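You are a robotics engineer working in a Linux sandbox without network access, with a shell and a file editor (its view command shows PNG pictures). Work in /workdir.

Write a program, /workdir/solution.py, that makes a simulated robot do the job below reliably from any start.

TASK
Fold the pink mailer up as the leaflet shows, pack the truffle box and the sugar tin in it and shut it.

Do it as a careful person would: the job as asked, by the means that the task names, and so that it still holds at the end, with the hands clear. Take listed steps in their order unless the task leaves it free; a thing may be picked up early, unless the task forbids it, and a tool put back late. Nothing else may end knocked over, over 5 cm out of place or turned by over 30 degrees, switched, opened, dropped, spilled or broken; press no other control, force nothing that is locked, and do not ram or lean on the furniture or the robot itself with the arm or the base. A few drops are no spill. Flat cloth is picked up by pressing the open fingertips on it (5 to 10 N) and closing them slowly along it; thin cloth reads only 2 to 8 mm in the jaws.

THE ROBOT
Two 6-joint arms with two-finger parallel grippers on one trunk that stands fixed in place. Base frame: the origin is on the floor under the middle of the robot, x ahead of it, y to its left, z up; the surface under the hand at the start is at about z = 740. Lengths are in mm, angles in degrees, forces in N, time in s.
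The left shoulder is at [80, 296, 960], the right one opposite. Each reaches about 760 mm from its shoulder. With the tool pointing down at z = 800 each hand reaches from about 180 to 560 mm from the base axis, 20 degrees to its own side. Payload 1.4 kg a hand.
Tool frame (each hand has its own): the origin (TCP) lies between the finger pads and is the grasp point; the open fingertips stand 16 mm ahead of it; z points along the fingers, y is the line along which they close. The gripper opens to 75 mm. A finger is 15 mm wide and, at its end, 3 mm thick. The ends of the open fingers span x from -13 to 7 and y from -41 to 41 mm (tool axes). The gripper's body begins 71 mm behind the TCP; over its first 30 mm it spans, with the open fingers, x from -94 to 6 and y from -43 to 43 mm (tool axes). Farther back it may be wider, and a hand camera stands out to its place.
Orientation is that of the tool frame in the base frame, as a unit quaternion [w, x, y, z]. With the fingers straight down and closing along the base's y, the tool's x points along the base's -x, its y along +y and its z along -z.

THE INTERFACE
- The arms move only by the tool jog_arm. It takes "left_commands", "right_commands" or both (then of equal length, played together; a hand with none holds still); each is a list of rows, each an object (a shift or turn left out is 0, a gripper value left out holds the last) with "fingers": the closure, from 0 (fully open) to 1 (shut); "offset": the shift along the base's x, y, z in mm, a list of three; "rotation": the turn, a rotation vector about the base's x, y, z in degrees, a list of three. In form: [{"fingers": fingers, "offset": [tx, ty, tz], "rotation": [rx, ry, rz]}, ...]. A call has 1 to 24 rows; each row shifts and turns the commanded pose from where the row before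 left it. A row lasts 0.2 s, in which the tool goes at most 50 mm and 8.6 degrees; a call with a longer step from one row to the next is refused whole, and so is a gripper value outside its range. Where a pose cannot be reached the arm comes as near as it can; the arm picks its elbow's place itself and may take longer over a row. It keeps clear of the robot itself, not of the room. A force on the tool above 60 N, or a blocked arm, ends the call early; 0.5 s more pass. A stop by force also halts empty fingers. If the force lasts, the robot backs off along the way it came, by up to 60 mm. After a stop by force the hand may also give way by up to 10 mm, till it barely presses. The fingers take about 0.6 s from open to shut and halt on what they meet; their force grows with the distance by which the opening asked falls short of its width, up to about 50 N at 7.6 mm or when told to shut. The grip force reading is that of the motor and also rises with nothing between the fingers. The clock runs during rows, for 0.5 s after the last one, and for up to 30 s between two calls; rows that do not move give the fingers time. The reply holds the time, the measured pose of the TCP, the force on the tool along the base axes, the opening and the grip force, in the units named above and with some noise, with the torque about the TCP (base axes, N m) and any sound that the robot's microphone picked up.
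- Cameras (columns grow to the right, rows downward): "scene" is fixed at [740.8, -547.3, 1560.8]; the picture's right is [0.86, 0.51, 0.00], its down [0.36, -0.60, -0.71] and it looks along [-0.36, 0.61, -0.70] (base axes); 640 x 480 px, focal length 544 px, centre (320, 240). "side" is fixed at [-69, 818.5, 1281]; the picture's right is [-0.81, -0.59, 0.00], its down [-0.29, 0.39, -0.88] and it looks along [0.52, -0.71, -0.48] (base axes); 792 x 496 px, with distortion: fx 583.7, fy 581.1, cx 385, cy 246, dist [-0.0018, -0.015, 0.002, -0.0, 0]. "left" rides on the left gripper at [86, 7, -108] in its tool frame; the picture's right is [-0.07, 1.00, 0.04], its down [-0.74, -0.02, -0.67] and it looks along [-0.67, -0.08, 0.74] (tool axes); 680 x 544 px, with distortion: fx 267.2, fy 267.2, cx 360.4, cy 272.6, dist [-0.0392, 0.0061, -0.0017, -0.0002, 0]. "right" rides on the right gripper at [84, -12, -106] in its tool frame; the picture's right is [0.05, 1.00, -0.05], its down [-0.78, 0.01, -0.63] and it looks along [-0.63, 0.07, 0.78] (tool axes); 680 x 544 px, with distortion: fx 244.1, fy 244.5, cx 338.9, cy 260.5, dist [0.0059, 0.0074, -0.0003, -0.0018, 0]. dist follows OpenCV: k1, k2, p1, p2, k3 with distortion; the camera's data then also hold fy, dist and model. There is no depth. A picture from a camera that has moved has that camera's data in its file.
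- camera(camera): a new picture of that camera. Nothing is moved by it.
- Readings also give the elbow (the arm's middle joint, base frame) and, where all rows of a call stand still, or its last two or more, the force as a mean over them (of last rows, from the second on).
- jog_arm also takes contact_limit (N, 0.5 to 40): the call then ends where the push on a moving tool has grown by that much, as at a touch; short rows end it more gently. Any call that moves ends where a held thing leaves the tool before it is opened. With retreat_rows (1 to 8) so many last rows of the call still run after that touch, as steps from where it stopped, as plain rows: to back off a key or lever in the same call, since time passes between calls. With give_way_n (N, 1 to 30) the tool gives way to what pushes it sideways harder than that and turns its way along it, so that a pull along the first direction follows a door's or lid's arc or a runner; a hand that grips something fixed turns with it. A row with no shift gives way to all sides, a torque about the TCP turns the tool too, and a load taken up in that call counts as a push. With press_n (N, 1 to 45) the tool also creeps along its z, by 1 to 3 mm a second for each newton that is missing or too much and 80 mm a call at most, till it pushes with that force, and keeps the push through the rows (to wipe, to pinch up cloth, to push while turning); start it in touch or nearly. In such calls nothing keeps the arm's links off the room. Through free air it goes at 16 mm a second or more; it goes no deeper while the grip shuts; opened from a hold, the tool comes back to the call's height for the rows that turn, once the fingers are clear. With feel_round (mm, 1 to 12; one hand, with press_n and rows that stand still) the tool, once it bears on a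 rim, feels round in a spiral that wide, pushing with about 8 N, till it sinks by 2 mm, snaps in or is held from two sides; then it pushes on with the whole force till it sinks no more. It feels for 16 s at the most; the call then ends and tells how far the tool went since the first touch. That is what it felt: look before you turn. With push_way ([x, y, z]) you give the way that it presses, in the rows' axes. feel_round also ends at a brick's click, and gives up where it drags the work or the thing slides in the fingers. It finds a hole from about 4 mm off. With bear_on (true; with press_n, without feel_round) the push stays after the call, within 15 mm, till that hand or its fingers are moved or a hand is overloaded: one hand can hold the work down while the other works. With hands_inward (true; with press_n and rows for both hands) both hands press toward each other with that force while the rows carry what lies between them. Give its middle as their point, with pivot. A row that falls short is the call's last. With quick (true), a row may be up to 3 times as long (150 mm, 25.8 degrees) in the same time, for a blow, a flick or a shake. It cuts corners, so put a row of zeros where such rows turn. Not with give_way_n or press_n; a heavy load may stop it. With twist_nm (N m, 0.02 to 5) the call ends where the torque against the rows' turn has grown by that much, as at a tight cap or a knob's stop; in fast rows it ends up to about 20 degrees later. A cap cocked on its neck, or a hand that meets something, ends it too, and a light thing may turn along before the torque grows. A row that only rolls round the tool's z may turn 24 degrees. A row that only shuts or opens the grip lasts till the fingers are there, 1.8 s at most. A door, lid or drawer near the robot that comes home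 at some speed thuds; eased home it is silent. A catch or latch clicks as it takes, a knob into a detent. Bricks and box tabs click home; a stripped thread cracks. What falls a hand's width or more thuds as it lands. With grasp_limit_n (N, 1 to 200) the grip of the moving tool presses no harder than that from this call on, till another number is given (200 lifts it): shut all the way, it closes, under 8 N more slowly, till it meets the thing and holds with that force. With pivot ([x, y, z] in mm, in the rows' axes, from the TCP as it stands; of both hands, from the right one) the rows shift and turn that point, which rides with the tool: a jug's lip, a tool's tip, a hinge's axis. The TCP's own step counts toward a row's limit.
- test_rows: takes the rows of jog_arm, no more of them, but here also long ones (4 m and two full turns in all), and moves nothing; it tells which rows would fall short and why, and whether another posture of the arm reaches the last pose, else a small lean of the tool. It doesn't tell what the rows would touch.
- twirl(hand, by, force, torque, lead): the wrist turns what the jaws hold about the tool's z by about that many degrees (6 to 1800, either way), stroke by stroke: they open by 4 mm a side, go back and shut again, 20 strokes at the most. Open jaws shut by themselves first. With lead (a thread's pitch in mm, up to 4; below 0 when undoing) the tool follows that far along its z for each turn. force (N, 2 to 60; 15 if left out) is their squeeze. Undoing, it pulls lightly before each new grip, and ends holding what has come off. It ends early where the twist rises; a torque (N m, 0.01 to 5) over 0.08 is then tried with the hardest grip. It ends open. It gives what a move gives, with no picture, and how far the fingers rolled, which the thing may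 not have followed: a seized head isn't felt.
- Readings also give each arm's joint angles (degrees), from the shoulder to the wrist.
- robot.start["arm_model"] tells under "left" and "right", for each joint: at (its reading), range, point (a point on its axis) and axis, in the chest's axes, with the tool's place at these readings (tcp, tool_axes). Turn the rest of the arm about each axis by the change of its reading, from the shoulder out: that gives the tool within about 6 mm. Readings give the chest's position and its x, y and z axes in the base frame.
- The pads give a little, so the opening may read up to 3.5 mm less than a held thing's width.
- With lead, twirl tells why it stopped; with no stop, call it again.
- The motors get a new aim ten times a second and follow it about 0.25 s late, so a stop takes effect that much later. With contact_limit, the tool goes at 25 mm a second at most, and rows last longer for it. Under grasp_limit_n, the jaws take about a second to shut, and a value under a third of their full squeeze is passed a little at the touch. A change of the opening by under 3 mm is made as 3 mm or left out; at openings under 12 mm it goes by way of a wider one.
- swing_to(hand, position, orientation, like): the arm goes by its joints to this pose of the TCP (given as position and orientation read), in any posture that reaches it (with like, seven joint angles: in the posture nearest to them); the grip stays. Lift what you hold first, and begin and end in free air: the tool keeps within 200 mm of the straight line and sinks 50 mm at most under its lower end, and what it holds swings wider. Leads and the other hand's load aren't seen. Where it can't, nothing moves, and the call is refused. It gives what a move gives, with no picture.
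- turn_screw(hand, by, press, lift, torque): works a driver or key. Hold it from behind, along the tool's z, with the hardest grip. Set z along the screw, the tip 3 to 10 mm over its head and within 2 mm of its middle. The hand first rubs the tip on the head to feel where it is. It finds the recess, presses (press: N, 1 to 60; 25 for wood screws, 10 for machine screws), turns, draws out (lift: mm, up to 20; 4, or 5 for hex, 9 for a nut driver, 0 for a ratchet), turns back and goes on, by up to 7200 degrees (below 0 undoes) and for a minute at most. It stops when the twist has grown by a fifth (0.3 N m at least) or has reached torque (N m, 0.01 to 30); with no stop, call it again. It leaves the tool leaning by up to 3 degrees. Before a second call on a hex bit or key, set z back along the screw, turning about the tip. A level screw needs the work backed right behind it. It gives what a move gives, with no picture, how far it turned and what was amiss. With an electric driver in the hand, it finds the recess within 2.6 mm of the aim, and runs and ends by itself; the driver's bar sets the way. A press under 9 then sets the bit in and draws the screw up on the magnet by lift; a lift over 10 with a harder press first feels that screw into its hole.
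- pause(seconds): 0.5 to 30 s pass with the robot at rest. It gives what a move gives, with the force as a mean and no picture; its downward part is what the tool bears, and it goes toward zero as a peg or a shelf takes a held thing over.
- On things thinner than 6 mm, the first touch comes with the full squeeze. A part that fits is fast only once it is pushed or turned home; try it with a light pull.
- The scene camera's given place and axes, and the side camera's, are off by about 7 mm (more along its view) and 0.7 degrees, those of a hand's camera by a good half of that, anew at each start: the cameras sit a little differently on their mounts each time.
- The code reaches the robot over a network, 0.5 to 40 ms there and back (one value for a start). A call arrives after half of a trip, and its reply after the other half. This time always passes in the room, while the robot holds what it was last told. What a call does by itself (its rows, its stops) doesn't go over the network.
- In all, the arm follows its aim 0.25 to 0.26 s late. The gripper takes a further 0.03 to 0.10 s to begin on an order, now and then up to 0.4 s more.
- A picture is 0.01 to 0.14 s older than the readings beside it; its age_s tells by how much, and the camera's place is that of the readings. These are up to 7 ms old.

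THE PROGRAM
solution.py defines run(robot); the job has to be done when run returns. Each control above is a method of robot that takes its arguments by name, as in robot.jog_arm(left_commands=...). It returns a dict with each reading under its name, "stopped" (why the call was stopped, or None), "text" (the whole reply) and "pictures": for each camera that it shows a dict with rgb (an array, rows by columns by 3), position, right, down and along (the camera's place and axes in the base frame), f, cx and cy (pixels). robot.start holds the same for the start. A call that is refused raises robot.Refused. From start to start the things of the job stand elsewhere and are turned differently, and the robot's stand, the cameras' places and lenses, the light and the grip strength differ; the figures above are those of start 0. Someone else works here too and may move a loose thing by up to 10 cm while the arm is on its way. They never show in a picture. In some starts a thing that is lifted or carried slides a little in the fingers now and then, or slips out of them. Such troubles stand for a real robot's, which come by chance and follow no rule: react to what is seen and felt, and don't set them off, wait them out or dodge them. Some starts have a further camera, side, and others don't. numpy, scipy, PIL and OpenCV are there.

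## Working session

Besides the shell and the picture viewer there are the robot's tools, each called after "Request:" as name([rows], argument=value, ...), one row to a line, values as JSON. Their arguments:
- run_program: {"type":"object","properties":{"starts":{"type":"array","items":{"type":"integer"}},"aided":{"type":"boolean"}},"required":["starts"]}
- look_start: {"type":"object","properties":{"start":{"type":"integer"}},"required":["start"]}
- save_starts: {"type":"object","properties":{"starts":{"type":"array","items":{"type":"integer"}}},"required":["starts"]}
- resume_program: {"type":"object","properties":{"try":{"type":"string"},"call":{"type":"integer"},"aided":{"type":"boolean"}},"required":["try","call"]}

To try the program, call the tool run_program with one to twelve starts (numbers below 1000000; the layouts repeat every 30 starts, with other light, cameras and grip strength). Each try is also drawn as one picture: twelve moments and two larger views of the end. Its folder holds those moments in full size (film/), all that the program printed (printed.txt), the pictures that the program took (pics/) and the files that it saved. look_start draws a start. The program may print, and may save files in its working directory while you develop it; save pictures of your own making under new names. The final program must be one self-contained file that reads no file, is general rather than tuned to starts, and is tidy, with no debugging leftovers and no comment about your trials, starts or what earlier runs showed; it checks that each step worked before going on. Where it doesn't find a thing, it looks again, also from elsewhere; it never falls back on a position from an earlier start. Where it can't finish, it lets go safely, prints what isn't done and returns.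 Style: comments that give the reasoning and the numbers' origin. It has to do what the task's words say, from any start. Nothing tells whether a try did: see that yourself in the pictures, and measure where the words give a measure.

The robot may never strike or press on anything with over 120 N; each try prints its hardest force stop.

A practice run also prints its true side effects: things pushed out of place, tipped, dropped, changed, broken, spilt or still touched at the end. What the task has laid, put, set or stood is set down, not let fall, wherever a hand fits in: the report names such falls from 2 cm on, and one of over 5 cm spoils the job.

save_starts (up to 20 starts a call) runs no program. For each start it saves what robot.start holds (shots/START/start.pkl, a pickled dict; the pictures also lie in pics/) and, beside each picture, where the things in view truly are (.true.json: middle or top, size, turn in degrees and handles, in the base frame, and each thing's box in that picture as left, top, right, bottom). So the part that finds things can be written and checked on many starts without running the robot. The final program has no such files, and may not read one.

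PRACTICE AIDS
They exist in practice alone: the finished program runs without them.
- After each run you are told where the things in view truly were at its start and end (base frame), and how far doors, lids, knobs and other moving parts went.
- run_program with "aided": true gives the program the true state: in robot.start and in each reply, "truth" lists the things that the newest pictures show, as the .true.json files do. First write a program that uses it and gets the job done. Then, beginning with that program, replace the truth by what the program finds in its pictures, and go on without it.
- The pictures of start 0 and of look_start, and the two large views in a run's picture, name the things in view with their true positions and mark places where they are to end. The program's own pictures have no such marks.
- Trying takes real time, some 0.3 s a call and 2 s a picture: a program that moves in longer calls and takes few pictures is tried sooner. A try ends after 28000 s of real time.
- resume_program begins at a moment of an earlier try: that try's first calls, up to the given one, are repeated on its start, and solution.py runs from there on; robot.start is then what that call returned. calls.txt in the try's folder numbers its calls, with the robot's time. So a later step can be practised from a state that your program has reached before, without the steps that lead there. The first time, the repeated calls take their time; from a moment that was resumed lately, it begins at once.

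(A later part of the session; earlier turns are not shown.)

```bash
cd /workdir; cat src/c_vision.py src/d_calibration.py src/g_survey.py
```

```text
# ------------------------------------------------------------------------------------------------
# Seeing the mailer.
# ------------------------------------------------------------------------------------------------


def disc(radius):
    return cv2.getStructuringElement(cv2.MORPH_ELLIPSE, (2 * radius + 1,) * 2)


def sample(image, pixels, outside=np.nan):
    return map_coordinates(image, [pixels[..., 1], pixels[..., 0]], np.float32, order=1, cval=outside)


class View:
    """A picture with its camera.  `pose` may be off by about `doubt`, turning about `anchor`."""

    def __init__(self, picture):
        axes = rot(rotvec_of(np.c_[picture["right"], picture["down"], picture["along"]]))
        self.pose = pose_of(axes, picture["position"])
        self.anchor, self.doubt = self.pose[:3, 3], vec(7, 7, 7, 0.7, 0.7, 0.7)
        self.focal = vec(picture["f"], picture.get("fy") or picture["f"])
        self.centre = vec(picture["cx"], picture["cy"])
        self.distortion = np.zeros(5) if picture.get("dist") is None else vec(*picture["dist"])

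        # Every camera has its own colour cast.  Table, walls and floor are grey, and the least red of
        # what is bright, so they give the white balance.
        rgb = cv2.GaussianBlur(np.asarray(picture["rgb"], np.float32), (0, 0), 0.6) + 1
        bright = rgb[rgb[..., 1] > 0.6 * np.percentile(rgb[..., 1], 90)]
        ratio = bright[:, 0] / bright[:, 1]
        self.rgb = rgb / np.median(bright[ratio < np.percentile(ratio, 10) * 1.08], 0)
        red, green, blue = np.moveaxis(self.rgb, -1, 0)
        self.redness = red - green
        self.pink = np.clip(self.redness / (red + 0.2) * 10 - 0.4, 0, 1) * (blue > 0.88 * green)
        dark = ((red < 0.55) & (self.pink < 0.5)).astype(np.uint8)
        self.hidden = cv2.dilate(cv2.morphologyEx(dark, cv2.MORPH_OPEN, disc(5)), disc(3))

    @property
    def eye(self):
        return self.pose[:3, 3]

    def pixels(self, points):
        local = (points - self.eye) @ self.pose[:3, :3]
        depth = np.maximum(local[..., 2], 0.45 * norm(local, axis=-1))
        x, y = local[..., 0] / depth, local[..., 1] / depth
        k1, k2, p1, p2, k3 = self.distortion
        r2 = x * x + y * y
        gain = 1 + r2 * (k1 + r2 * (k2 + r2 * k3))
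        flat = np.stack([x * gain + 2 * p1 * x * y + p2 * (r2 + 2 * x * x),
                         y * gain + 2 * p2 * x * y + p1 * (r2 + 2 * y * y)], -1)
        return np.where((depth == local[..., 2])[..., None], self.centre + self.focal * flat, -1000)

    def rays(self, pixels):
        lens = vec([self.focal[0], 0, self.centre[0]], [0, self.focal[1], self.centre[1]], EZ)
        flat = cv2.undistortPoints(np.asarray(pixels, float).reshape(-1, 1, 2), lens, self.distortion)[:, 0]
        return np.c_[flat, np.ones(len(flat))] @ self.pose[:3, :3].T

    def on_level(self, pixels, height):
        rays = self.rays(pixels)
        return self.eye + rays * ((height - self.eye[2]) / np.minimum(rays[:, 2:], -1e-3))

    def shows(self, points):
        return sample(self.hidden, self.pixels(points), 1) < 0.5


MAP_CELL = 4.0
MAP_CORNER = vec(0, -700)
MAP_SHAPE = (250, 350)


def map_points(height):
    """The cells of a map of the table, as points at this height."""
    cells = np.moveaxis(np.indices(MAP_SHAPE), 0, -1) * MAP_CELL + MAP_CORNER
    return np.dstack([cells, np.full(MAP_SHAPE, height)])


def search_blank(views, height, yaws=range(-180, 180, 3)):
    """Matches the flat blank's shape against the pink on the table.  Gives its pose and a score up to 1."""
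    points = map_points(height)
    votes = sum(np.nan_to_num(2 * sample(v.pink, v.pixels(points)) - 1) * v.shows(points) for v in views)
    radius = int(330 / MAP_CELL)
    votes = np.pad(np.clip(votes, -1, 1).astype(np.float32), radius)
    cells = (np.indices((2 * radius + 1,) * 2) - radius) * MAP_CELL
    flat = np.dstack([*cells, 0 * cells[0]])
    inside = (np.min([panel.beyond(flat) for panel in PANELS], 0) < 1).astype(np.float32)
    shape = 2 * inside - cv2.dilate(inside, disc(7))
    best = (-1, None)
    for yaw in yaws:
        turned = cv2.warpAffine(shape, cv2.getRotationMatrix2D((radius, radius), float(yaw), 1), shape.shape)
        _, score, _, (column, row) = cv2.minMaxLoc(cv2.matchTemplate(votes, turned, cv2.TM_CCORR))
        if score > best[0]:
            best = score, pose_of(rot_z(yaw), [*(MAP_CORNER + vec(row, column) * MAP_CELL), height])
    return best[1], best[0] / np.abs(shape).sum()


def outline_samples():
    """Points every 4 mm along the panels' sides: panel number, place, outward normal, is it a cut."""
    rows = []
    for i, panel in enumerate(PANELS):
        for kind, start, end, outward in zip(panel.sides, panel.corners, np.roll(panel.corners, -1, 0), panel.outward):
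            for point in steps(start, end, 4)[1:-1] if kind != "-" else ():
                in_notch = point[1] < -120 and abs(point[0]) < 14
                at_tab = abs(point[0]) == INNER_END and 15 < abs(point[1]) < 46
                if not in_notch and not at_tab:
                    rows.append((i, point, outward, kind == "c"))
    return [np.array(column) for column in zip(*rows)]


OUTLINE = outline_samples()


def expected_edges(view, mailer, only=None):
    """Where pink should end in this view: against the room, or at a cut face, which is not pink.
    Gives panel numbers, points, pixels and the outward normals in the picture."""
    number, flat, outward, is_cut = (column if only is None else column[only] for column in OUTLINE)
    frames = np.array(mailer.frames)[number]
    points = np.einsum("nij,nj->ni", frames[:, :3, :3], flat) + frames[:, :3, 3]
    outward = np.einsum("nij,nj->ni", frames[:, :3, :3], outward)
    distance = norm(view.eye - points, axis=1)
    to_eye = (view.eye - points) / distance[:, None]
    facing = (frames[:, :3, 2] * to_eye).sum(1)
    points = points + frames[:, :3, 2] * (HALF_CARD * np.sign(facing))[:, None]
    sideways = np.cross(np.cross(frames[:, :3, 2], outward), to_eye)
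    sideways *= (np.sign((sideways * outward).sum(1)) / (norm(sideways, axis=1) + 1e-9))[:, None]
    probes = np.r_[points - 2 * outward, points + 4 * sideways]
    within, behind = np.split(mailer.first_hit(view.eye, probes - view.eye)[0], 2)
    cut_pixels = 2 * HALF_CARD * (outward * to_eye).sum(1) * view.focal[0] / distance
    keep = (within == number) & (np.abs(facing) > 0.1) & view.shows(points)
    keep &= (behind < 0) | is_cut & (cut_pixels > 1.2) & (mailer.distance(points + 4 * outward) > 1)
    points, pixels = points[keep], view.pixels(points[keep])
    along = view.pixels(points + np.cross(frames[:, :3, 2], outward)[keep]) - pixels
    normals = along[:, ::-1] * vec(1, -1) / (norm(along, axis=1)[:, None] + 1e-9)
    normals *= np.sign(((view.pixels(points + sideways[keep]) - pixels) * normals).sum(1))[:, None]
    return number[keep], points, pixels, normals


def edge_offsets(view, pixels, normals, reach):
    """How many pixels along each normal the pink really ends; nan where it does not within reach."""
    offsets = np.arange(-reach.max(initial=0) - 2, reach.max(initial=0) + 2.01, 0.25)
    line = pixels[:, None] + normals[:, None] * offsets[:, None]
    redness, offsets = sample(view.redness, line), offsets[5:-5]
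    drop = np.nan_to_num(redness[:, :-10] - redness[:, 10:]) * (sample(view.hidden, line[:, 5:-5], 1) < 0.5)
    drop *= (np.abs(offsets) <= reach[:, None] + 0.5) & (drop > 0.3 * np.nan_to_num(redness[:, :-10]))
    best = (drop * (1 - 0.3 * (offsets / np.maximum(reach[:, None], 8)) ** 2)).argmax(1)
    found = (drop[np.arange(len(best)), best] > 0.04) & (np.abs(offsets[best]) <= reach)
    return np.where(found, offsets[best], np.nan)


def fit_mailer(views, guess, shift, creases=None):
    """Refines the mailer's place on the table (off by about `shift`), the creases named with their
    uncertainties, and the views' poses, until the model's edges lie on those in the pictures.
    Gives the mailer and the share of its expected edges that were found."""
    creases = creases or {}
    first_view = 3 + len(creases)
    prior = np.r_[shift, shift, shift / 2.5, list(creases.values()), np.concatenate([v.doubt for v in views])]
    carried = np.array([[hangs_on(panel.name, name) for panel in PANELS] for name in creases])
    given = [view.pose for view in views]
    change, mailer = np.zeros(len(prior)), guess
    for trust in (2.5, 1.5, 0.9, 0.5, 0.25, 0.1, 0, 0):
        slopes, misses, reaches = [], [], []
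        for k, view in enumerate(views):
            number, points, pixels, normals = expected_edges(view, mailer)
            pull = np.stack([((view.pixels(points + e) - pixels) * normals).sum(1) for e in (EX, EY, EZ)], 1)
            slope = np.zeros((len(points), len(prior)))
            slope[:, :2], slope[:, 2] = pull[:, :2], np.radians(np.cross(points - mailer.middle, pull)[:, 2])
            for j, name in enumerate(creases):
                panel = PANEL[name]
                turning = np.cross(points - mailer.point(*panel.corners[0], on=name), pull)
                slope[:, 3 + j] = np.radians(turning @ mailer.way(*panel.axis, on=name)) * carried[j][number]
            slope[:, first_view + 6 * k:][:, :6] = -np.c_[pull, np.radians(np.cross(points - view.anchor, pull))]
            reaches.append(np.clip(trust * norm(slope * prior, axis=1), 2.5, 40))
            misses.append(edge_offsets(view, pixels, normals, reaches[-1]))
            slopes.append(slope)
        found = np.isfinite(np.concatenate(misses))
        slope, miss, reach = (np.concatenate(parts)[found] for parts in (slopes, misses, reaches))
        step = np.zeros(len(prior))
        for _ in range(5):
            weight = 0.3 / (1 + ((miss - slope @ step) / (0.3 * reach)) ** 2) / (reach / 2.5)
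            step = np.linalg.solve(slope.T * weight @ slope + np.diag(prior ** -2.0),
                                   slope.T @ (weight * miss) - change / prior ** 2)
        change += step
        mailer = Mailer(motion(vec(*change[:2], 0, 0, 0, change[2]), guess.middle) @ guess.pose,
                        guess.angles | {name: guess.angles[name] + change[3 + j] for j, name in enumerate(creases)})
        for k, view in enumerate(views):
            view.pose = motion(change[first_view + 6 * k:][:6], view.anchor) @ given[k]
    return mailer, (np.abs(miss) < 1.5).sum() / (len(found) + 5)


# ------------------------------------------------------------------------------------------------
# Calibration.  The joints read some degrees off and the cameras sit some millimetres off, anew at
# each start.  The flat blank is a known pattern, so pictures of it from several postures give both.
# ------------------------------------------------------------------------------------------------

HAND_WEIGHT, HAND_CENTRE = 10.0, vec(-35, 0, -110)
TIP_CORNER = vec(6.5, 1.7, 15.7)  # The fingertip's corner that the camera sees; y from the finger's inner face.


class Calibration:
    """Joint offsets, the links' give (degrees per N m) and the mounting errors of camera and arm."""

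    USUAL = np.r_[np.zeros(6), 0.05, 0.05, 0.1, 0.8, 0.8, 0.8, np.zeros(12)]
    SPREAD = np.r_[[2.5] * 6, 0.02, 0.04, 0.04, 0.2, 0.2, 0.2, 3, 3, 3, 0.4, 0.4, 0.4, 5, 4, 3, 0.6, 0.6, 0.1]

    def __init__(self, side, values=USUAL):
        self.side, self.values = side, values
        self.offsets, self.give = values[:6], values[6:12]
        self.root = motion(values[18:], arm_root(side))

    def joint_error(self, q, force=(0, 0, 0), at=(0, 0, 0)):
        """True less read joint angles, while the tool point `at` pushes with this force."""
        torque = levers(self.side, q, HAND_CENTRE) @ (HAND_WEIGHT * EZ) + levers(self.side, q, at) @ force
        return self.offsets - self.give * torque

    def mount(self, nominal):
        return motion(self.values[12:18], nominal[:3, 3]) @ nominal


def tip_corners(gap):
    return vec(TIP_CORNER + gap / 2 * EY, (TIP_CORNER + gap / 2 * EY) * vec(1, -1, 1))


def fingertip_directions(views):
    """Where the two fingertips are seen, in camera axes.  They are what stays dark in all of a hand's pictures."""
    view, zoom, half = views[0], 4, 32
    brightness = np.percentile([v.rgb[..., 0] for v in views], 75, axis=0).astype(np.float32)
    tool = view.pose @ inverse(view.mount)
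    found = []
    for corner in tip_corners(view.gap):
        tip, shaft = view.pixels(place(tool, [corner, corner + vec(-5, 2 * np.sign(corner[1]), -15)]))
        patch = cv2.resize(cv2.getRectSubPix(brightness, (2 * half + 1,) * 2, tuple(tip)), None, fx=zoom, fy=zoom)
        labels = cv2.connectedComponents((patch < np.percentile(patch, [2, 70]).mean()).astype(np.uint8))[1]
        finger = np.argwhere(labels == np.bincount(labels[labels > 0]).argmax())[:, ::-1]
        reach = finger @ unit(tip - shaft)
        found.append(tip + (finger[reach > reach.max() - 2].mean(0) + 0.5) / zoom - 0.5 - half)
    return (view.rays(found) @ view.pose[:3, :3])[:, :2]


def calibrate(views, touches, blank):
    """From hand views fitted to the blank at the pose `blank`: both arms' calibrations, the blank's true
    pose and the median miss at the tool."""
    by_side = {side: [view for view in views if view.side == side] for side in SIDES}
    tips = {side: fingertip_directions(own) for side, own in by_side.items() if len(own) > 3}

    def unpack(x):
        arms = {side: Calibration(side, values) for side, values in zip(SIDES, np.split(x[4:], 2))}
        return arms, motion(vec(*x[:3], 0, 0, x[3]), blank[:3, 3]) @ blank

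    def misses(arms, true_blank):
        return np.array([change_between(
            arms[v.side].root @ tool_pose(v.side, v.joints + arms[v.side].joint_error(v.joints)),
            true_blank @ inverse(blank) @ v.pose @ inverse(arms[v.side].mount(v.mount))) for v in views])

    def residuals(x):
        arms, true_blank = unpack(x)
        # What no model explains is the joints' play: about 1 mm and 0.3 degrees at the tool.
        parts = [(misses(arms, true_blank) / vec(1, 1, 1, 0.3, 0.3, 0.3)).ravel()]
        for side, arm in arms.items():
            parts.append((arm.values - arm.USUAL) / arm.SPREAD)
            if side in tips:
                view = by_side[side][0]
                seen = place(inverse(arm.mount(view.mount)), tip_corners(view.gap))
                parts.append((seen[:, :2] / seen[:, 2:] - tips[side]).ravel() * view.focal[0])
        for view in touches:
            tool = inverse(blank) @ view.pose @ inverse(arms[view.side].mount(view.mount))
            parts.append((place(tool, TIP_CORNER * vec(1, 0, 1))[2:] - HALF_CARD) / 0.25)
        return np.concatenate(parts)

    arms, true_blank = unpack(least_squares(residuals, np.r_[np.zeros(4), Calibration.USUAL, Calibration.USUAL],
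                                            loss="soft_l1", f_scale=2, max_nfev=12).x)
    return arms, true_blank, np.median(norm(misses(arms, true_blank)[:, :3], axis=1))


# ------------------------------------------------------------------------------------------------
# Looking round.
# ------------------------------------------------------------------------------------------------

CAMERA_PLACE = vec(86, 0, -108)
CLEAR_SIGHT = unit((-0.45, 0, 0.89))  # the middle of what the hand does not hide from its camera


def sighting(target, axes, distance, gap=OPEN):
    """The aim from which the hand's camera sees a point from this far."""
    return Aim(target - distance * axes @ CLEAR_SIGHT + axes @ (TIP - CAMERA_PLACE), axes, gap)


def calibration_aims(rig, arm, count=9):
    """Postures that show the blank and differ as much as they can, in a short round."""
    target = rig.mailer.point(0, 50, 0)
    homeward = heading(arm_root(arm.side) - target)
    choices = [sighting(target, tool_axes(homeward + turn, lean), distance) for turn in range(-100, 101, 25)
               for lean in itertools.product((-35, -15, 5, 25), (-35, -12, 12, 35)) for distance in (290, 370)]
    choices = [aim for aim in choices if aim.point[2] > rig.table + 120 and 260 < aim.point[0] < 540
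               and rig.room(arm, aim, rig.other(arm).aim) > 20]
    joints = vec(arm.joints, *(arm.joints_for(aim)[0] for aim in choices))
    apart, picked = cdist(*[joints * vec(3, 2, 1.5, 1, 1.2, 0.6)] * 2), [0]
    for _ in range(min(count, len(choices))):
        picked.append(int(apart[picked].min(0).argmax()))
    tour = [picked.pop(0)]
    while picked:
        tour.append(picked.pop(int(np.abs(joints[picked] - joints[tour[-1]]).max(1).argmin())))
    return [choices[i - 1] for i in tour[1:]]


def adopt_calibration(rig, views, touches=()):
    calibrations, blank, miss = calibrate(views, touches, rig.mailer.pose)
    for view in (*views, *touches):
        view.pose = blank @ inverse(rig.mailer.pose) @ view.pose
    rig.mailer = Mailer(blank)
    for arm in rig.arms:
        arm.calibration = calibrations[arm.side]
        arm.correction = arm.calibration.root
        arm.aim_here()
    return miss


def touch_blank(rig, arm):
    """A view with the fingertips resting on the blank, which tells how far they are from the camera."""
    points = sorted((rig.mailer.point(x, y, HALF_CARD) for x in (-50, 0, 50) for y in (-30, 30)),
                    key=lambda point: norm(point - arm_root(arm.side)))
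    hold = choose((aim for point in points for aim in presses(rig, arm, point, 3, 0)), lambda aim: [rig.room(arm, aim)])
    rig.travel(arm, hold.slack(40 * EZ))
    rig.move(arm, hold.slack(), hold.but(force=-3 * EZ), speed=10)
    view = rig.view(arm)
    view.doubt = view.doubt * 2
    share = fit_mailer([view], rig.mailer, 0.01)[1]
    rig.move(arm, hold.slack(), hold.slack(60 * EZ))
    rig.park(arm)
    return [view] if share > 0.65 else []


def survey(rig):
    """Finds the blank and calibrates both arms on it.  Gives the hands' views."""
    views = [View(picture) for picture in rig.robot.start["pictures"].values()]
    rig.mailer = Mailer(search_blank(views, 741.5)[0])
    views = []
    rig.park(*rig.arms)
    for arm in rig.arms:
        for aim in calibration_aims(rig, arm):
            rig.travel(arm, aim)
            view = rig.view(arm)
            yaw = round(heading(rig.mailer.axes[:, 0]))
            seen = search_blank([view], rig.mailer.middle[2], range(yaw - 9, yaw + 10, 3))[0]
            view.pose, view.doubt = rig.mailer.pose @ inverse(seen) @ view.pose, vec(8, 8, 8, 2, 2, 2)
            if [fit_mailer([view], rig.mailer, 0.01) for _ in range(2)][-1][1] > 0.65:
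                views.append(view)
        rig.park(arm)
    adopt_calibration(rig, views)
    print([a.calibration.values[12:15] for a in rig.arms])
    miss = adopt_calibration(rig, views, [view for arm in rig.arms for view in touch_blank(rig, arm)])
    print([a.calibration.values[12:15] for a in rig.arms])
    print(f"Calibrated on {len(views)} pictures to {miss:.1f} mm.")
    return views


def look(rig, *arms, shift=4, creases=None):
    """Measures the mailer anew from where these hands are, and corrects their own places by the same fit."""
    views = [rig.view(arm) for arm in arms]
    given = [view.pose for view in views]
    mailer, share = fit_mailer(views, rig.mailer, shift, creases)
    rig.mailer = mailer
    for arm, view, pose in zip(arms, views, given):
        arm.correction = view.pose @ inverse(pose) @ arm.calibration.root
    return share
```

```bash
cd /workdir; cat src/h_strokes.py src/i_flaps.py
```

```text
# ------------------------------------------------------------------------------------------------
# Working with one hand while the other holds.  A stroke is a list of stages: an aim for the working
# hand, and the mailer as it is then.  A plan makes a stroke for a mailer.
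# ------------------------------------------------------------------------------------------------


def choose(options, room_of, enough=6):
    """The first of the options that leaves enough room, or else the one that leaves most."""
    best = (-np.inf, None)
    for option in options:
        least = np.inf
        for room in room_of(option):
            least = min(least, room)
            if least <= best[0]:
                break
        best = max(best, (least, option), key=lambda entry: entry[0])
        if best[0] >= enough:
            break
    explain(*best) if best[0] < enough else 0
    if best[0] < -4:
        raise Trouble("the hands find no room")
    return best[1]


def presses(rig, arm, point, force, gap):
    """Ways for a hand to press the card down with both fingertips at a point."""
    for lean, turn in itertools.product((15, 28, 40), (0, 25, -25, 45, -45, 75, -75)):
        toward = heading(arm_root(arm.side) - point) + turn
        press = Aim(point, tool_axes(toward, lean * vec(cos(toward), sin(toward))), gap, (6.5, 0, 16), -force * EZ)
        if rig.room(arm, press) > 0:
            yield press


def floor_holds(rig, arm, stages, rows=(0, 12, 24, -20, 33), columns=(0, 20, -20, 45, -45, 70, -70)):
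    """Holds on the flat card, each after the aim that leads to it.  Those near the line of the stroke's push
    come first; with open jaws and 30 N a hold stands about 1 N m of twist."""
    points = [rig.mailer.point(x * arm.sign, y, HALF_CARD) for y in rows for x in columns]
    twists = [max(abs(np.cross(aim.point - point, aim.force)[2]) for aim, _ in stages) for point in points]
    force = 12 + 1.4 * max(norm(aim.force) for aim, _ in stages)
    for twist, point in sorted(zip(twists, points), key=lambda entry: entry[0]):
        for press in presses(rig, arm, point, force, 70 if twist > 500 else 40) if twist < 1100 else ():
            yield press.slack(25 * EZ), press


def side_panels(side):
    return [f"{side} {part}" for part in ("outer wall", "wall top", "inner wall", "front ear", "back ear")]


def wall_grip(mailer, side, gap, lift=0, lean=0):
    """Jaws astride a side wall, the outer finger along its outside, the palm just on its top."""
    sign = SIDES[side]
    return Aim(mailer.point(sign * (OUTER_X + HALF_CARD), -46, 72 + lift),
               mailer.axes @ rot_y(sign * lean) @ tool_axes(-90, (0, -40)), gap, PALM - sign * max(gap, ROLLED_WALL) / 2 * EY)


def wall_holds(rig, arm, stages):
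    """The hold on a finished side wall."""
    hold = wall_grip(rig.mailer, arm.side, ROLLED_WALL - 2.5).but(force=-12 * EZ)
    yield hold.slack(70 * EZ - 30 * hold.axes[:, 2]).but(gap=44), hold


def coarse_first(stroke):
    """The stages in the order in which room is checked: the ends, then ever more between."""
    return [stroke[0], stroke[-1], *(stroke[k] for k in sorted(range(1, len(stroke) - 1), key=lambda k: -(k & -k)))]


def set_up(rig, arm, plans, touching, holds=floor_holds):
    """Picks a plan and brings the hand to its start.  The other hand takes hold of the mailer, unless it
    already holds it.  Gives the stroke's aims, for the mailer as it is seen from there."""
    holder, before = rig.other(arm), rig.mailer
    holding = holder.aim.force.any()

    def options():
        for plan in plans:
            stages = coarse_first(plan(before))
            if all(rig.room(arm, aim, None, state, touching) > -4 for aim, state in stages):
                for above, hold in [(holder.aim, holder.aim)] if holding else holds(rig, holder, stages):
                    yield plan, stages, above, hold

    def room_of(option):
        _, stages, above, hold = option
        yield from (rig.room(arm, aim, braced(hold, aim), state, touching) for aim, state in stages)
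        if not holding:
            yield from (rig.room(holder, above, aim, state) for aim, state in stages[:2])
            astride = hold.but(gap=above.gap)
            held = side_panels(holder.side) if hold.gap != above.gap else ()
            yield from (rig.room(holder, braced(astride, aim).but(8 * EZ * bool(held)), None, state) for aim, state in stages)

    plan, stages, above, hold = choose(options(), room_of)
    debug(plan.keywords, place(inverse(before.pose), hold.point)[:2], before.axes.T @ hold.axes[:, 2] * 10)
    if holding:
        rig.travel(arm, stages[0][0])
        look(rig, arm)
    else:
        rig.bring({holder: above, arm: stages[0][0]})
        look(rig, arm, holder)
        above, hold = (aim.carried(rig.mailer.pose @ inverse(before.pose)) for aim in (above, hold))
        holder.way_out = [hold.slack(), hold.slack().but(gap=above.gap), above]
        rig.move(holder, *holder.way_out[::-1], hold, speed=15)
    return [aim for aim, _ in plan(rig.mailer)]


def braced(hold, aim):
    """The hold, pushing against the working hand: the card slides easily on the table."""
    return hold.but(force=vec(*-0.7 * aim.force[:2], hold.force[2])) if aim.force.any() or hold.force[:2].any() else hold


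def work(rig, arm, *aims, **options):
    holder = rig.other(arm)
    rig.follow({arm: aims, holder: [braced(holder.aim, aim) for aim in aims]}, **options)


def drive(rig, arm, aims, parts, most, **options):
    """Works through the aims in some parts.  Creases differ, so the push that was missing at the end of one
    part, up to `most`, is added in the next."""
    ways, extra = [unit(way + 1e-9) for way in np.gradient([aim.point for aim in aims], axis=0)], 0
    for part in [*np.array_split(range(len(aims)), parts), [-1]]:
        work(rig, arm, *(aims[k].but(force=aims[k].force + extra * ways[k]) for k in part), **options)
        extra = np.clip((arm.push - aims[part[-1]].force) @ ways[part[-1]], 0, most)
        if CHUNK: show(rig, arm); truth(rig, arm.side)


def let_go(rig, holder):
    rig.move(holder, *holder.way_out, speed=20)


# ------------------------------------------------------------------------------------------------
# Folding the tray.  The card keeps only a good half of any bend, somewhat more if it is held for some
# seconds.  So a flap that is to stand upright by itself has to be folded nearly flat first.
# ------------------------------------------------------------------------------------------------


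def crease_torque(mailer, name, angle):
    """About what it takes (N mm) to bend a crease to this angle, as felt by the arm.  A crease is springy
    up to where it was bent before, a fresh one for 8 degrees, and it softens as it is bent farther."""
    rest = max(mailer.angles[name], 0)
    strength = PANEL[name].crease_length * np.interp(angle, (45, 110), (1.8, 1.0)) * (0.6 if "inner" in name else 1)
    return strength * np.clip((angle - rest) / ((30 if "inner" in name else 8) + 0.85 * rest), 0, 1)


def side_angles(side, outer, top, inner):
    return {f"{side} outer wall": outer, f"{side} wall top": top, f"{side} inner wall": inner}


def hook(mailer, arm, panel, tilt, pitch, gap=36):
    """Jaws that open across a crease on the table.  The aim's point is the tip of the outer finger's inner face."""
    homeward = panel.axis * np.sign(mailer.way(*panel.axis) @ (arm_root(arm.side) - mailer.middle))
    axes = mailer.axes @ tool_axes(heading(homeward), tilt * panel.away + pitch * homeward)
    at = vec(2 + min(pitch, 4.5), math.copysign(gap / 2, axes[:, 1] @ mailer.way(*panel.away)), 16)
    return Aim(mailer.middle, axes, gap, at)


def scoop_stroke(mailer, arm, name, last, across, pitch):
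    """A fingertip pushes on the cut edge of a flat flap and lifts it by friction.  That is about 0.65, so the
    push is some three times the lift."""
    panel = PANEL[name]
    spot, finger = panel.spot(panel.length, across), hook(mailer, arm, panel, 4, pitch)
    push = 4.5 + 1.8 * crease_torque(Mailer(mailer.pose), name, 30) / panel.length
    stages = []
    for angle in np.r_[0:10:2.5, steps(10, last, 5)]:
        state = mailer.folded({name: angle})
        lean = push * np.interp(angle, (25, 60), (1, 0.7))
        force = state.way(*(crease_torque(mailer, name, angle) / panel.length * EZ - lean * panel.away), on=name)
        stages.append((finger.but(point=state.point(*spot, on=name), force=force), state))
    # The flap follows the finger back, instead of snapping.
    behind, rest = mailer.way(*panel.away), mailer.folded({name: last / 2})
    back = [(aim.but(force=0.3 * aim.force), state) for aim, state in stages[::-2] if state.angles[name] > 0.6 * last]
    return [(stages[0][0].slack(8 * behind + 30 * EZ), mailer), *stages, *back,
            (finger.but(point=rest.point(*spot, on=name) + 10 * behind + 30 * EZ), rest)]


def fold_stroke(mailer, arm, name, last, across, pitch):
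    """A finger gets behind the edge of a flap that stands off the table, and folds it over."""
    panel = PANEL[name]
    finger, stages = hook(mailer, arm, panel, 12, pitch), []
    for angle in steps(mailer.angles[name], last, 8):
        state = mailer.folded({name: angle})
        depth = min(15, 0.6 * panel.length * sin(min(angle, 90)))
        inward = finger.axes[:, 2] if angle < 78 else -state.way(*panel.away, on=name)
        force = state.way(0, 0, crease_torque(mailer, name, angle) / (panel.length - 8), on=name)
        stages.append((finger.but(point=state.point(*panel.spot(panel.length, across), on=name) + depth * inward,
                                  force=force), state))
    # The flap follows the finger back, instead of snapping up.
    back = [(aim.slack(), state) for aim, state in stages[::-2] if state.angles[name] > 0.6 * last]
    behind = stages[0][0].slack(mailer.way(*panel.away) * 10)
    return [(behind.but(30 * EZ), mailer), (behind, mailer), *stages, *back, (back[-1][0].but(35 * EZ), back[-1][1])]


def finish_stroke(rig, arm, creases):
    let_go(rig, rig.other(arm))
    look(rig, arm, rig.other(arm), creases={crease: 5 for crease in creases})


def holds_for(name):
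    return partial(floor_holds, rows=(85, 40, 20)) if PANEL[name].parent == "back wall" else floor_holds


def scoop(rig, arm, name, last, acrosses, seconds=0.5):
    """Lifts a flat flap off the table."""
    plans = (partial(scoop_stroke, arm=arm, name=name, last=last, across=across, pitch=pitch)
             for pitch in (0, 8, 16) for across in acrosses)
    start, at_edge, *aims = set_up(rig, arm, plans, [name], holds_for(name))
    highest = int(np.argmax([aim.point[2] for aim in aims[:-1]]))
    behind = rig.mailer.way(*PANEL[name].away)
    # The fingertip sticks to the table, so it may only just touch it on its way to the edge.
    outside = at_edge.slack(5 * behind)
    work(rig, arm, start, outside.but(6 * EZ), outside.but(-1.5 * EZ), speed=12)
    floor = np.clip((arm.point - outside.point)[2] - 1.5, -4, 0) * EZ
    work(rig, arm, at_edge.but(floor, force=at_edge.force - 2.5 * EZ), speed=4, rest=2)
    show(rig, arm)
    found = floor + behind * np.clip((arm.point - at_edge.point) @ behind, -5, 1)
    drive(rig, arm, [aim.but(found) for aim in aims[:highest + 1]], 1, 1.5, speed=12)
    rig.robot.pause(seconds=seconds)
    work(rig, arm, *aims[highest + 1:], speed=20)
    finish_stroke(rig, arm, [name])


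def fold_over(rig, arm, name, last, acrosses, seconds):
    """Folds a flap that stands off the table to the angle `last`, and keeps it there for a while."""
    plans = (partial(fold_stroke, arm=arm, name=name, last=last, across=across, pitch=pitch)
             for pitch in (20, 35, 5) for across in acrosses[::-1])
    aims = set_up(rig, arm, plans, [name], holds_for(name))
    deepest = max(k for k, aim in enumerate(aims) if aim.force.any())
    work(rig, arm, *aims[:deepest + 1], speed=12)
    # Beyond 135 degrees the front wall's ears meet the sides, and each degree takes about a newton more.
    while (missing := last - rig.mailer.angle_to(name, arm.point)) > 1 and arm.aim.force[2] > -35:
        rig.move(arm, arm.aim.but(force=arm.aim.force - max(missing, 2) * EZ))
    rig.robot.pause(seconds=seconds)
    show(rig, arm); truth(rig, arm.side)
    work(rig, arm, *aims[deepest + 1:], speed=20)
    finish_stroke(rig, arm, [name])


def crease_front_wall(rig, arm):
    acrosses = [x * arm.sign for x in (26, 50)]
    scoop(rig, arm, "front wall", 45, acrosses)
    truth(rig)
    fold_over(rig, arm, "front wall", 154, acrosses, 6)


def crease_back_ear(rig, arm):
    name = f"{arm.side} back ear"
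    scoop(rig, arm, name, 50, [85])
    truth(rig)
    fold_over(rig, arm, name, 148, [85], 5)


def crease_side(rig, arm):
    scoop(rig, arm, f"{arm.side} inner wall", 66, [0, -15], 6)


def raise_stroke(mailer, side, last, lean, slant):
    """Takes the inner wall by its faces and pulls the outer wall up by it, till the hand leans inward by `lean`."""
    outer, top, name = side_angles(side, 0, 0, 0)
    panel, fold = PANEL[name], mailer.angles[name]
    z, x = -panel.away * cos(slant) + EY * sin(slant), -EY * cos(slant) - panel.away * sin(slant)

    def stage(angle, gap, off=0, pull=0):
        state = mailer.folded({outer: angle, name: min(fold, 90 + lean - angle - mailer.angles[top])})
        point = state.point(*panel.spot(42, 0) + HALF_CARD * EZ - off * z, on=name)
        force = state.way(0, 0, pull * crease_torque(mailer, outer, angle) / (INNER_X - OUTER_X), on=outer)
        return Aim(point, state.frame(name)[:3, :3] @ np.c_[x, np.cross(z, x), z], gap, force=force), state

    first, rest = mailer.angles[outer], 0.58 * last
    return [stage(first, 26, 40), stage(first, 26), *(stage(angle, 0, pull=1) for angle in steps(first, last, 6)),
            *(stage(angle, 0) for angle in steps(last - 8, rest, 8)), stage(rest, 36), stage(rest, 36), stage(rest, 36, 45)]


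def raise_side(rig, arm):
    walls = list(side_angles(arm.side, 0, 0, 0))
    plans = (partial(raise_stroke, side=arm.side, last=88, lean=lean, slant=slant) for lean in (25, 15, 5) for slant in (10, 32))
    start, astride, *aims = set_up(rig, arm, plans, walls)
    highest = max(k for k, aim in enumerate(aims) if aim.force.any())
    rig.move(arm, start, astride, speed=15)
    rig.move(arm, aims[0], rest=3)
    drive(rig, arm, aims[:highest + 1], 3, 3)
    rig.robot.pause(seconds=6)
    work(rig, arm, *aims[highest + 1:])
    finish_stroke(rig, arm, walls)


def turn_stroke(mailer, name, last, radius, across, slant, camera_side):
    """Takes an upright flap by its faces from above and turns it round its crease.  A pure twist does not
    tip the panel that the flap hangs on.  The wrist slants away from the crease."""
    panel = PANEL[name]
    down = EY * -np.sign(across)
    z, x = down * cos(slant) - panel.away * sin(slant), camera_side * (panel.away * cos(slant) + down * sin(slant))

    def stage(angle, gap, off=0):
        state = mailer.folded({name: angle, panel.parent: min(mailer.angles[panel.parent], 92 if angle > 20 else 180)})
        axes = state.folded({name: max(angle, 0)}).frame(name)[:3, :3] @ np.c_[x, np.cross(z, x), z]
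        return Aim(state.point(*panel.spot(radius, across) + HALF_CARD * EZ, on=name) - off * axes[:, 2], axes, gap), state

    # The wrist cannot turn much more than 150 degrees, so a flap that is bent backward is first pushed straight.
    first, rest = mailer.angles[name], 0.6 * last
    return [stage(first, 56, 50), stage(first, 56), stage(max(first, 0), 56),
            *(stage(angle, 0) for angle in np.r_[steps(max(first, 0), last, 7.5), steps(last, rest, 7.5)]),
            stage(rest, 24), stage(rest, 24), stage(rest, 24, 50)]


def turn_flap(rig, arm, name, plans, seconds):
    start, astride, straight, *aims = set_up(rig, arm, plans, [name], partial(floor_holds, columns=(70, 130)))
    deepest = int(np.argmax([norm(rotvec_of(aim.axes @ start.axes.T)) for aim in aims]))
    rig.move(arm, start, astride, straight, speed=15)
    rig.move(arm, aims[0], rest=3)
    show(rig, arm)
    work(rig, arm, *aims[:deepest + 1])
    rig.robot.pause(seconds=seconds)
    show(rig, arm); truth(rig, arm.side)
    work(rig, arm, *aims[deepest + 1:])
    finish_stroke(rig, arm, [name])


def crease_front_ear(rig, arm):
    name = f"{arm.side} front ear"
    turn_flap(rig, arm, name, (partial(turn_stroke, name=name, last=150, radius=40, across=-100, slant=slant, camera_side=-1)
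                               for slant in (15, 22, 8, 0, 30)), 6)


def ear_grip(mailer, side, angle, gap, off=0):
    """A stage with the jaws on a back ear, while the back wall stands at this angle.  For the first half
    of the way the ear swivels in the grip; then the hand turns with it, away from the lid."""
    ear = f"{side} back ear"
    state = mailer.folded({"back wall": angle, ear: np.interp(angle, (10, 45), (mailer.angles[ear], 90))})
    axes = mailer.axes @ tool_axes(-90, (0, -max(0, angle - 48)))
    point = state.point(*PANEL[ear].spot(41, 102) + HALF_CARD * EZ, on=ear)
    return Aim(point - off * axes[:, 2], axes, gap, PAD), state


def pull_stroke(mailer, side):
    """Pulls the back wall half way up by an ear.  The lid's weight and the swivelling add 250 N mm."""
    first, stages = max(mailer.angles["back wall"], 0), []
    for angle in steps(first, 48, 4):
        aim, state = ear_grip(mailer, side, angle, 0)
        lever = np.cross(mailer.way(1, 0, 0), aim.point - mailer.point(0, WALL_Y, 0))
        stages.append((aim.but(force=lever / (lever @ lever) * (crease_torque(mailer, "back wall", angle) + 250)), state))
    return [ear_grip(mailer, side, first, 36, 45), ear_grip(mailer, side, first, 36), *stages]


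def raise_back_wall(rig, arm):
    """Leaves the hand pushing a back ear down on the base.  That holds the back wall upright, and the tray too."""
    ear = f"{arm.side} back ear"
    start, astride, *aims = set_up(rig, arm, [partial(pull_stroke, side=arm.side)], [ear])
    rig.move(arm, start, astride, speed=15)
    rig.move(arm, astride.but(gap=0), rest=5, grasp_limit_n=16)
    drive(rig, arm, aims, 2, 4)
    work(rig, arm, aims[-1].but(force=-10 * EZ), grasp_limit_n=200)
    rig.mailer = rig.mailer.folded({"back wall": 48, ear: 90})
    let_go(rig, rig.other(arm))
    rig.park(rig.other(arm))
    show(rig, arm); truth(rig, "scene")
    rig.move(arm, *(ear_grip(rig.mailer, arm.side, angle, 0)[0].but(force=-12 * EZ) for angle in steps(48, 92, 6)))
    # With the ear on the base the wall leans in by 2 degrees, and the wings would be in the side walls' way.
    upright = Aim(arm.point, arm.pose[:3, :3], 0, PAD, -5 * EZ)
    back = upright.carried(motion(np.r_[0, 0, 0, rig.mailer.way(-6, 0, 0)], rig.mailer.point(0, WALL_Y, 0)))
    rig.move(arm, upright, back, back.but(force=-8 * EZ))
    show(rig, arm)
    rig.mailer = rig.mailer.folded({"back wall": 88})
    arm.way_out = [back.slack(), *[back.slack().but(gap=30)] * 2, back.slack(-50 * back.axes[:, 2]).but(gap=30)]


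def plumb_stroke(mailer, side, lean):
    """Takes the front wall between the jaws for a moment, which leaves it at 88 degrees.  The side's top
    only fits if it stands between 86 (else the ear is too high) and 90."""
    sign, state = SIDES[side], mailer.folded({"front wall": 88})
    axes = mailer.axes @ tool_axes(90 - 90 * sign, (lean * sign, -2))
    grip = Aim(state.point(55 * sign, -114, 0, on="front wall"), axes, 0, PAD)
    return [(grip.but(-40 * axes[:, 2], gap=36), mailer), (grip.but(gap=36), mailer), (grip, state)]


def plumb_front_wall(rig, arm):
    plans = (partial(plumb_stroke, side=arm.side, lean=lean) for lean in (10, 16, 22, 30))
    start, astride, grip = set_up(rig, arm, plans, ["front wall"])
    rig.move(arm, start, astride, grip, speed=15, rest=2)
    show(rig, arm); truth(rig, arm.side)
    rig.move(arm, astride, astride, start)
    rig.mailer = rig.mailer.folded({"front wall": 88})


def roll_stroke(mailer, side, across, slant):
    """One finger pushes a side up till it leans on the front and back walls, and wipes it over the ears.
    With the other finger behind the outer wall the hand then rolls the inner wall down."""
    walls = list(side_angles(side, 0, 0, 0))
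    sign, first, panel = SIDES[side], vec(*(mailer.angles[wall] for wall in walls)), PANEL[walls[2]]

    def stage(angles, off=(0, 0)):
        state, fold = mailer.folded(side_angles(side, *angles)), angles[1] + angles[2]
        # Far from the creases the push would fold them before the outer wall is up.
        radius, lean = np.interp(fold, (50, 130, 160), (22, 38, 52)), np.interp(sum(angles), (80, 190, 255), (35, 28, 0))
        late = np.clip((fold - 70) / 70, 0, 1)
        point = state.point(*panel.spot(radius + off[0], across + (6 - across) * late) - off[1] * EZ, on=panel.name)
        behind = OUTER_X + HALF_CARD + np.interp(fold, (80, 100, 130), (25, 0, 2))
        gap = min(OPEN, (behind - sign * place(inverse(mailer.pose), point)[0]) / cos(lean)) if fold > 75 else OPEN
        push = np.interp(angles[1] - first[1], (0, 12), (0, 125)) / (radius + 5) * np.interp(fold, (110, 140), (1, 0))
        force = state.way(*push * (EZ + 0.4 * panel.away), on=panel.name) - 2 * late * EZ
        axes = mailer.axes @ rot_y(sign * lean) @ tool_axes(-90, (0, -slant - (40 - slant) * late))
        return Aim(point, axes, gap, (6, sign * gap / 2, 16), force), state

    corners = [first, vec(90, first[1] + 6, first[2] + 12), vec(90, 16, 66), vec(90, 16, 130), vec(90, 55, 125)]
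    return [stage(first, (70, 18)), stage(first, (0, 18)), stage(first),
            *(stage(angles) for leg in zip(corners, corners[1:]) for angles in steps(*leg, 8)[1:])]


def roll_side(rig, arm):
    plans = (partial(roll_stroke, side=arm.side, across=across, slant=slant) for across in (20, 14) for slant in (42, 45))
    aims = set_up(rig, arm, plans, side_panels(arm.side), wall_holds)
    work(rig, arm, *aims, aims[-1].but(gap=0, at=aims[-1].at * vec(1, 0, 1) + arm.sign * ROLLED_WALL / 2 * EY), speed=16, rest=2)
    show(rig, arm); truth(rig, arm.side)
    rig.mailer = rig.mailer.folded(side_angles(arm.side, 90, 90, 90))


def latch_side(rig, arm):
    """The palm presses the rolled wall down till both tabs click home.  Shut jaws would take the load off
    it, so they are ajar, and the hand rocks inward till the inner fingertip has shoved the tabs to their slots."""
    middle, heard = place(wall_grip(rig.mailer, arm.side, 0).pose, PALM) - rig.mailer.way(3 * arm.sign, 0, 0), rig.clicks

    def press(lean, force):
        return Aim(middle, wall_grip(rig.mailer, arm.side, 0, 0, -lean).axes, 15, PALM,
                   force * rig.mailer.way(-0.1 * arm.sign, 0, -1))

    rig.move(arm, press(5, 2), rest=1)
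    for force in (21, 25, 29):
        rig.move(arm, press(7, force), *(press(lean, force) for lean in (9, 11, 13, *steps(12, 4, 0.6))))
        show(rig, arm); truth(rig, arm.side)
        if rig.clicks >= heard + 2:
            break
    free = press(0, 0).but(gap=44)
    rig.move(arm, press(3, 0), free, free.but(10 * EZ), free.but(70 * EZ - 30 * free.axes[:, 2]))
```

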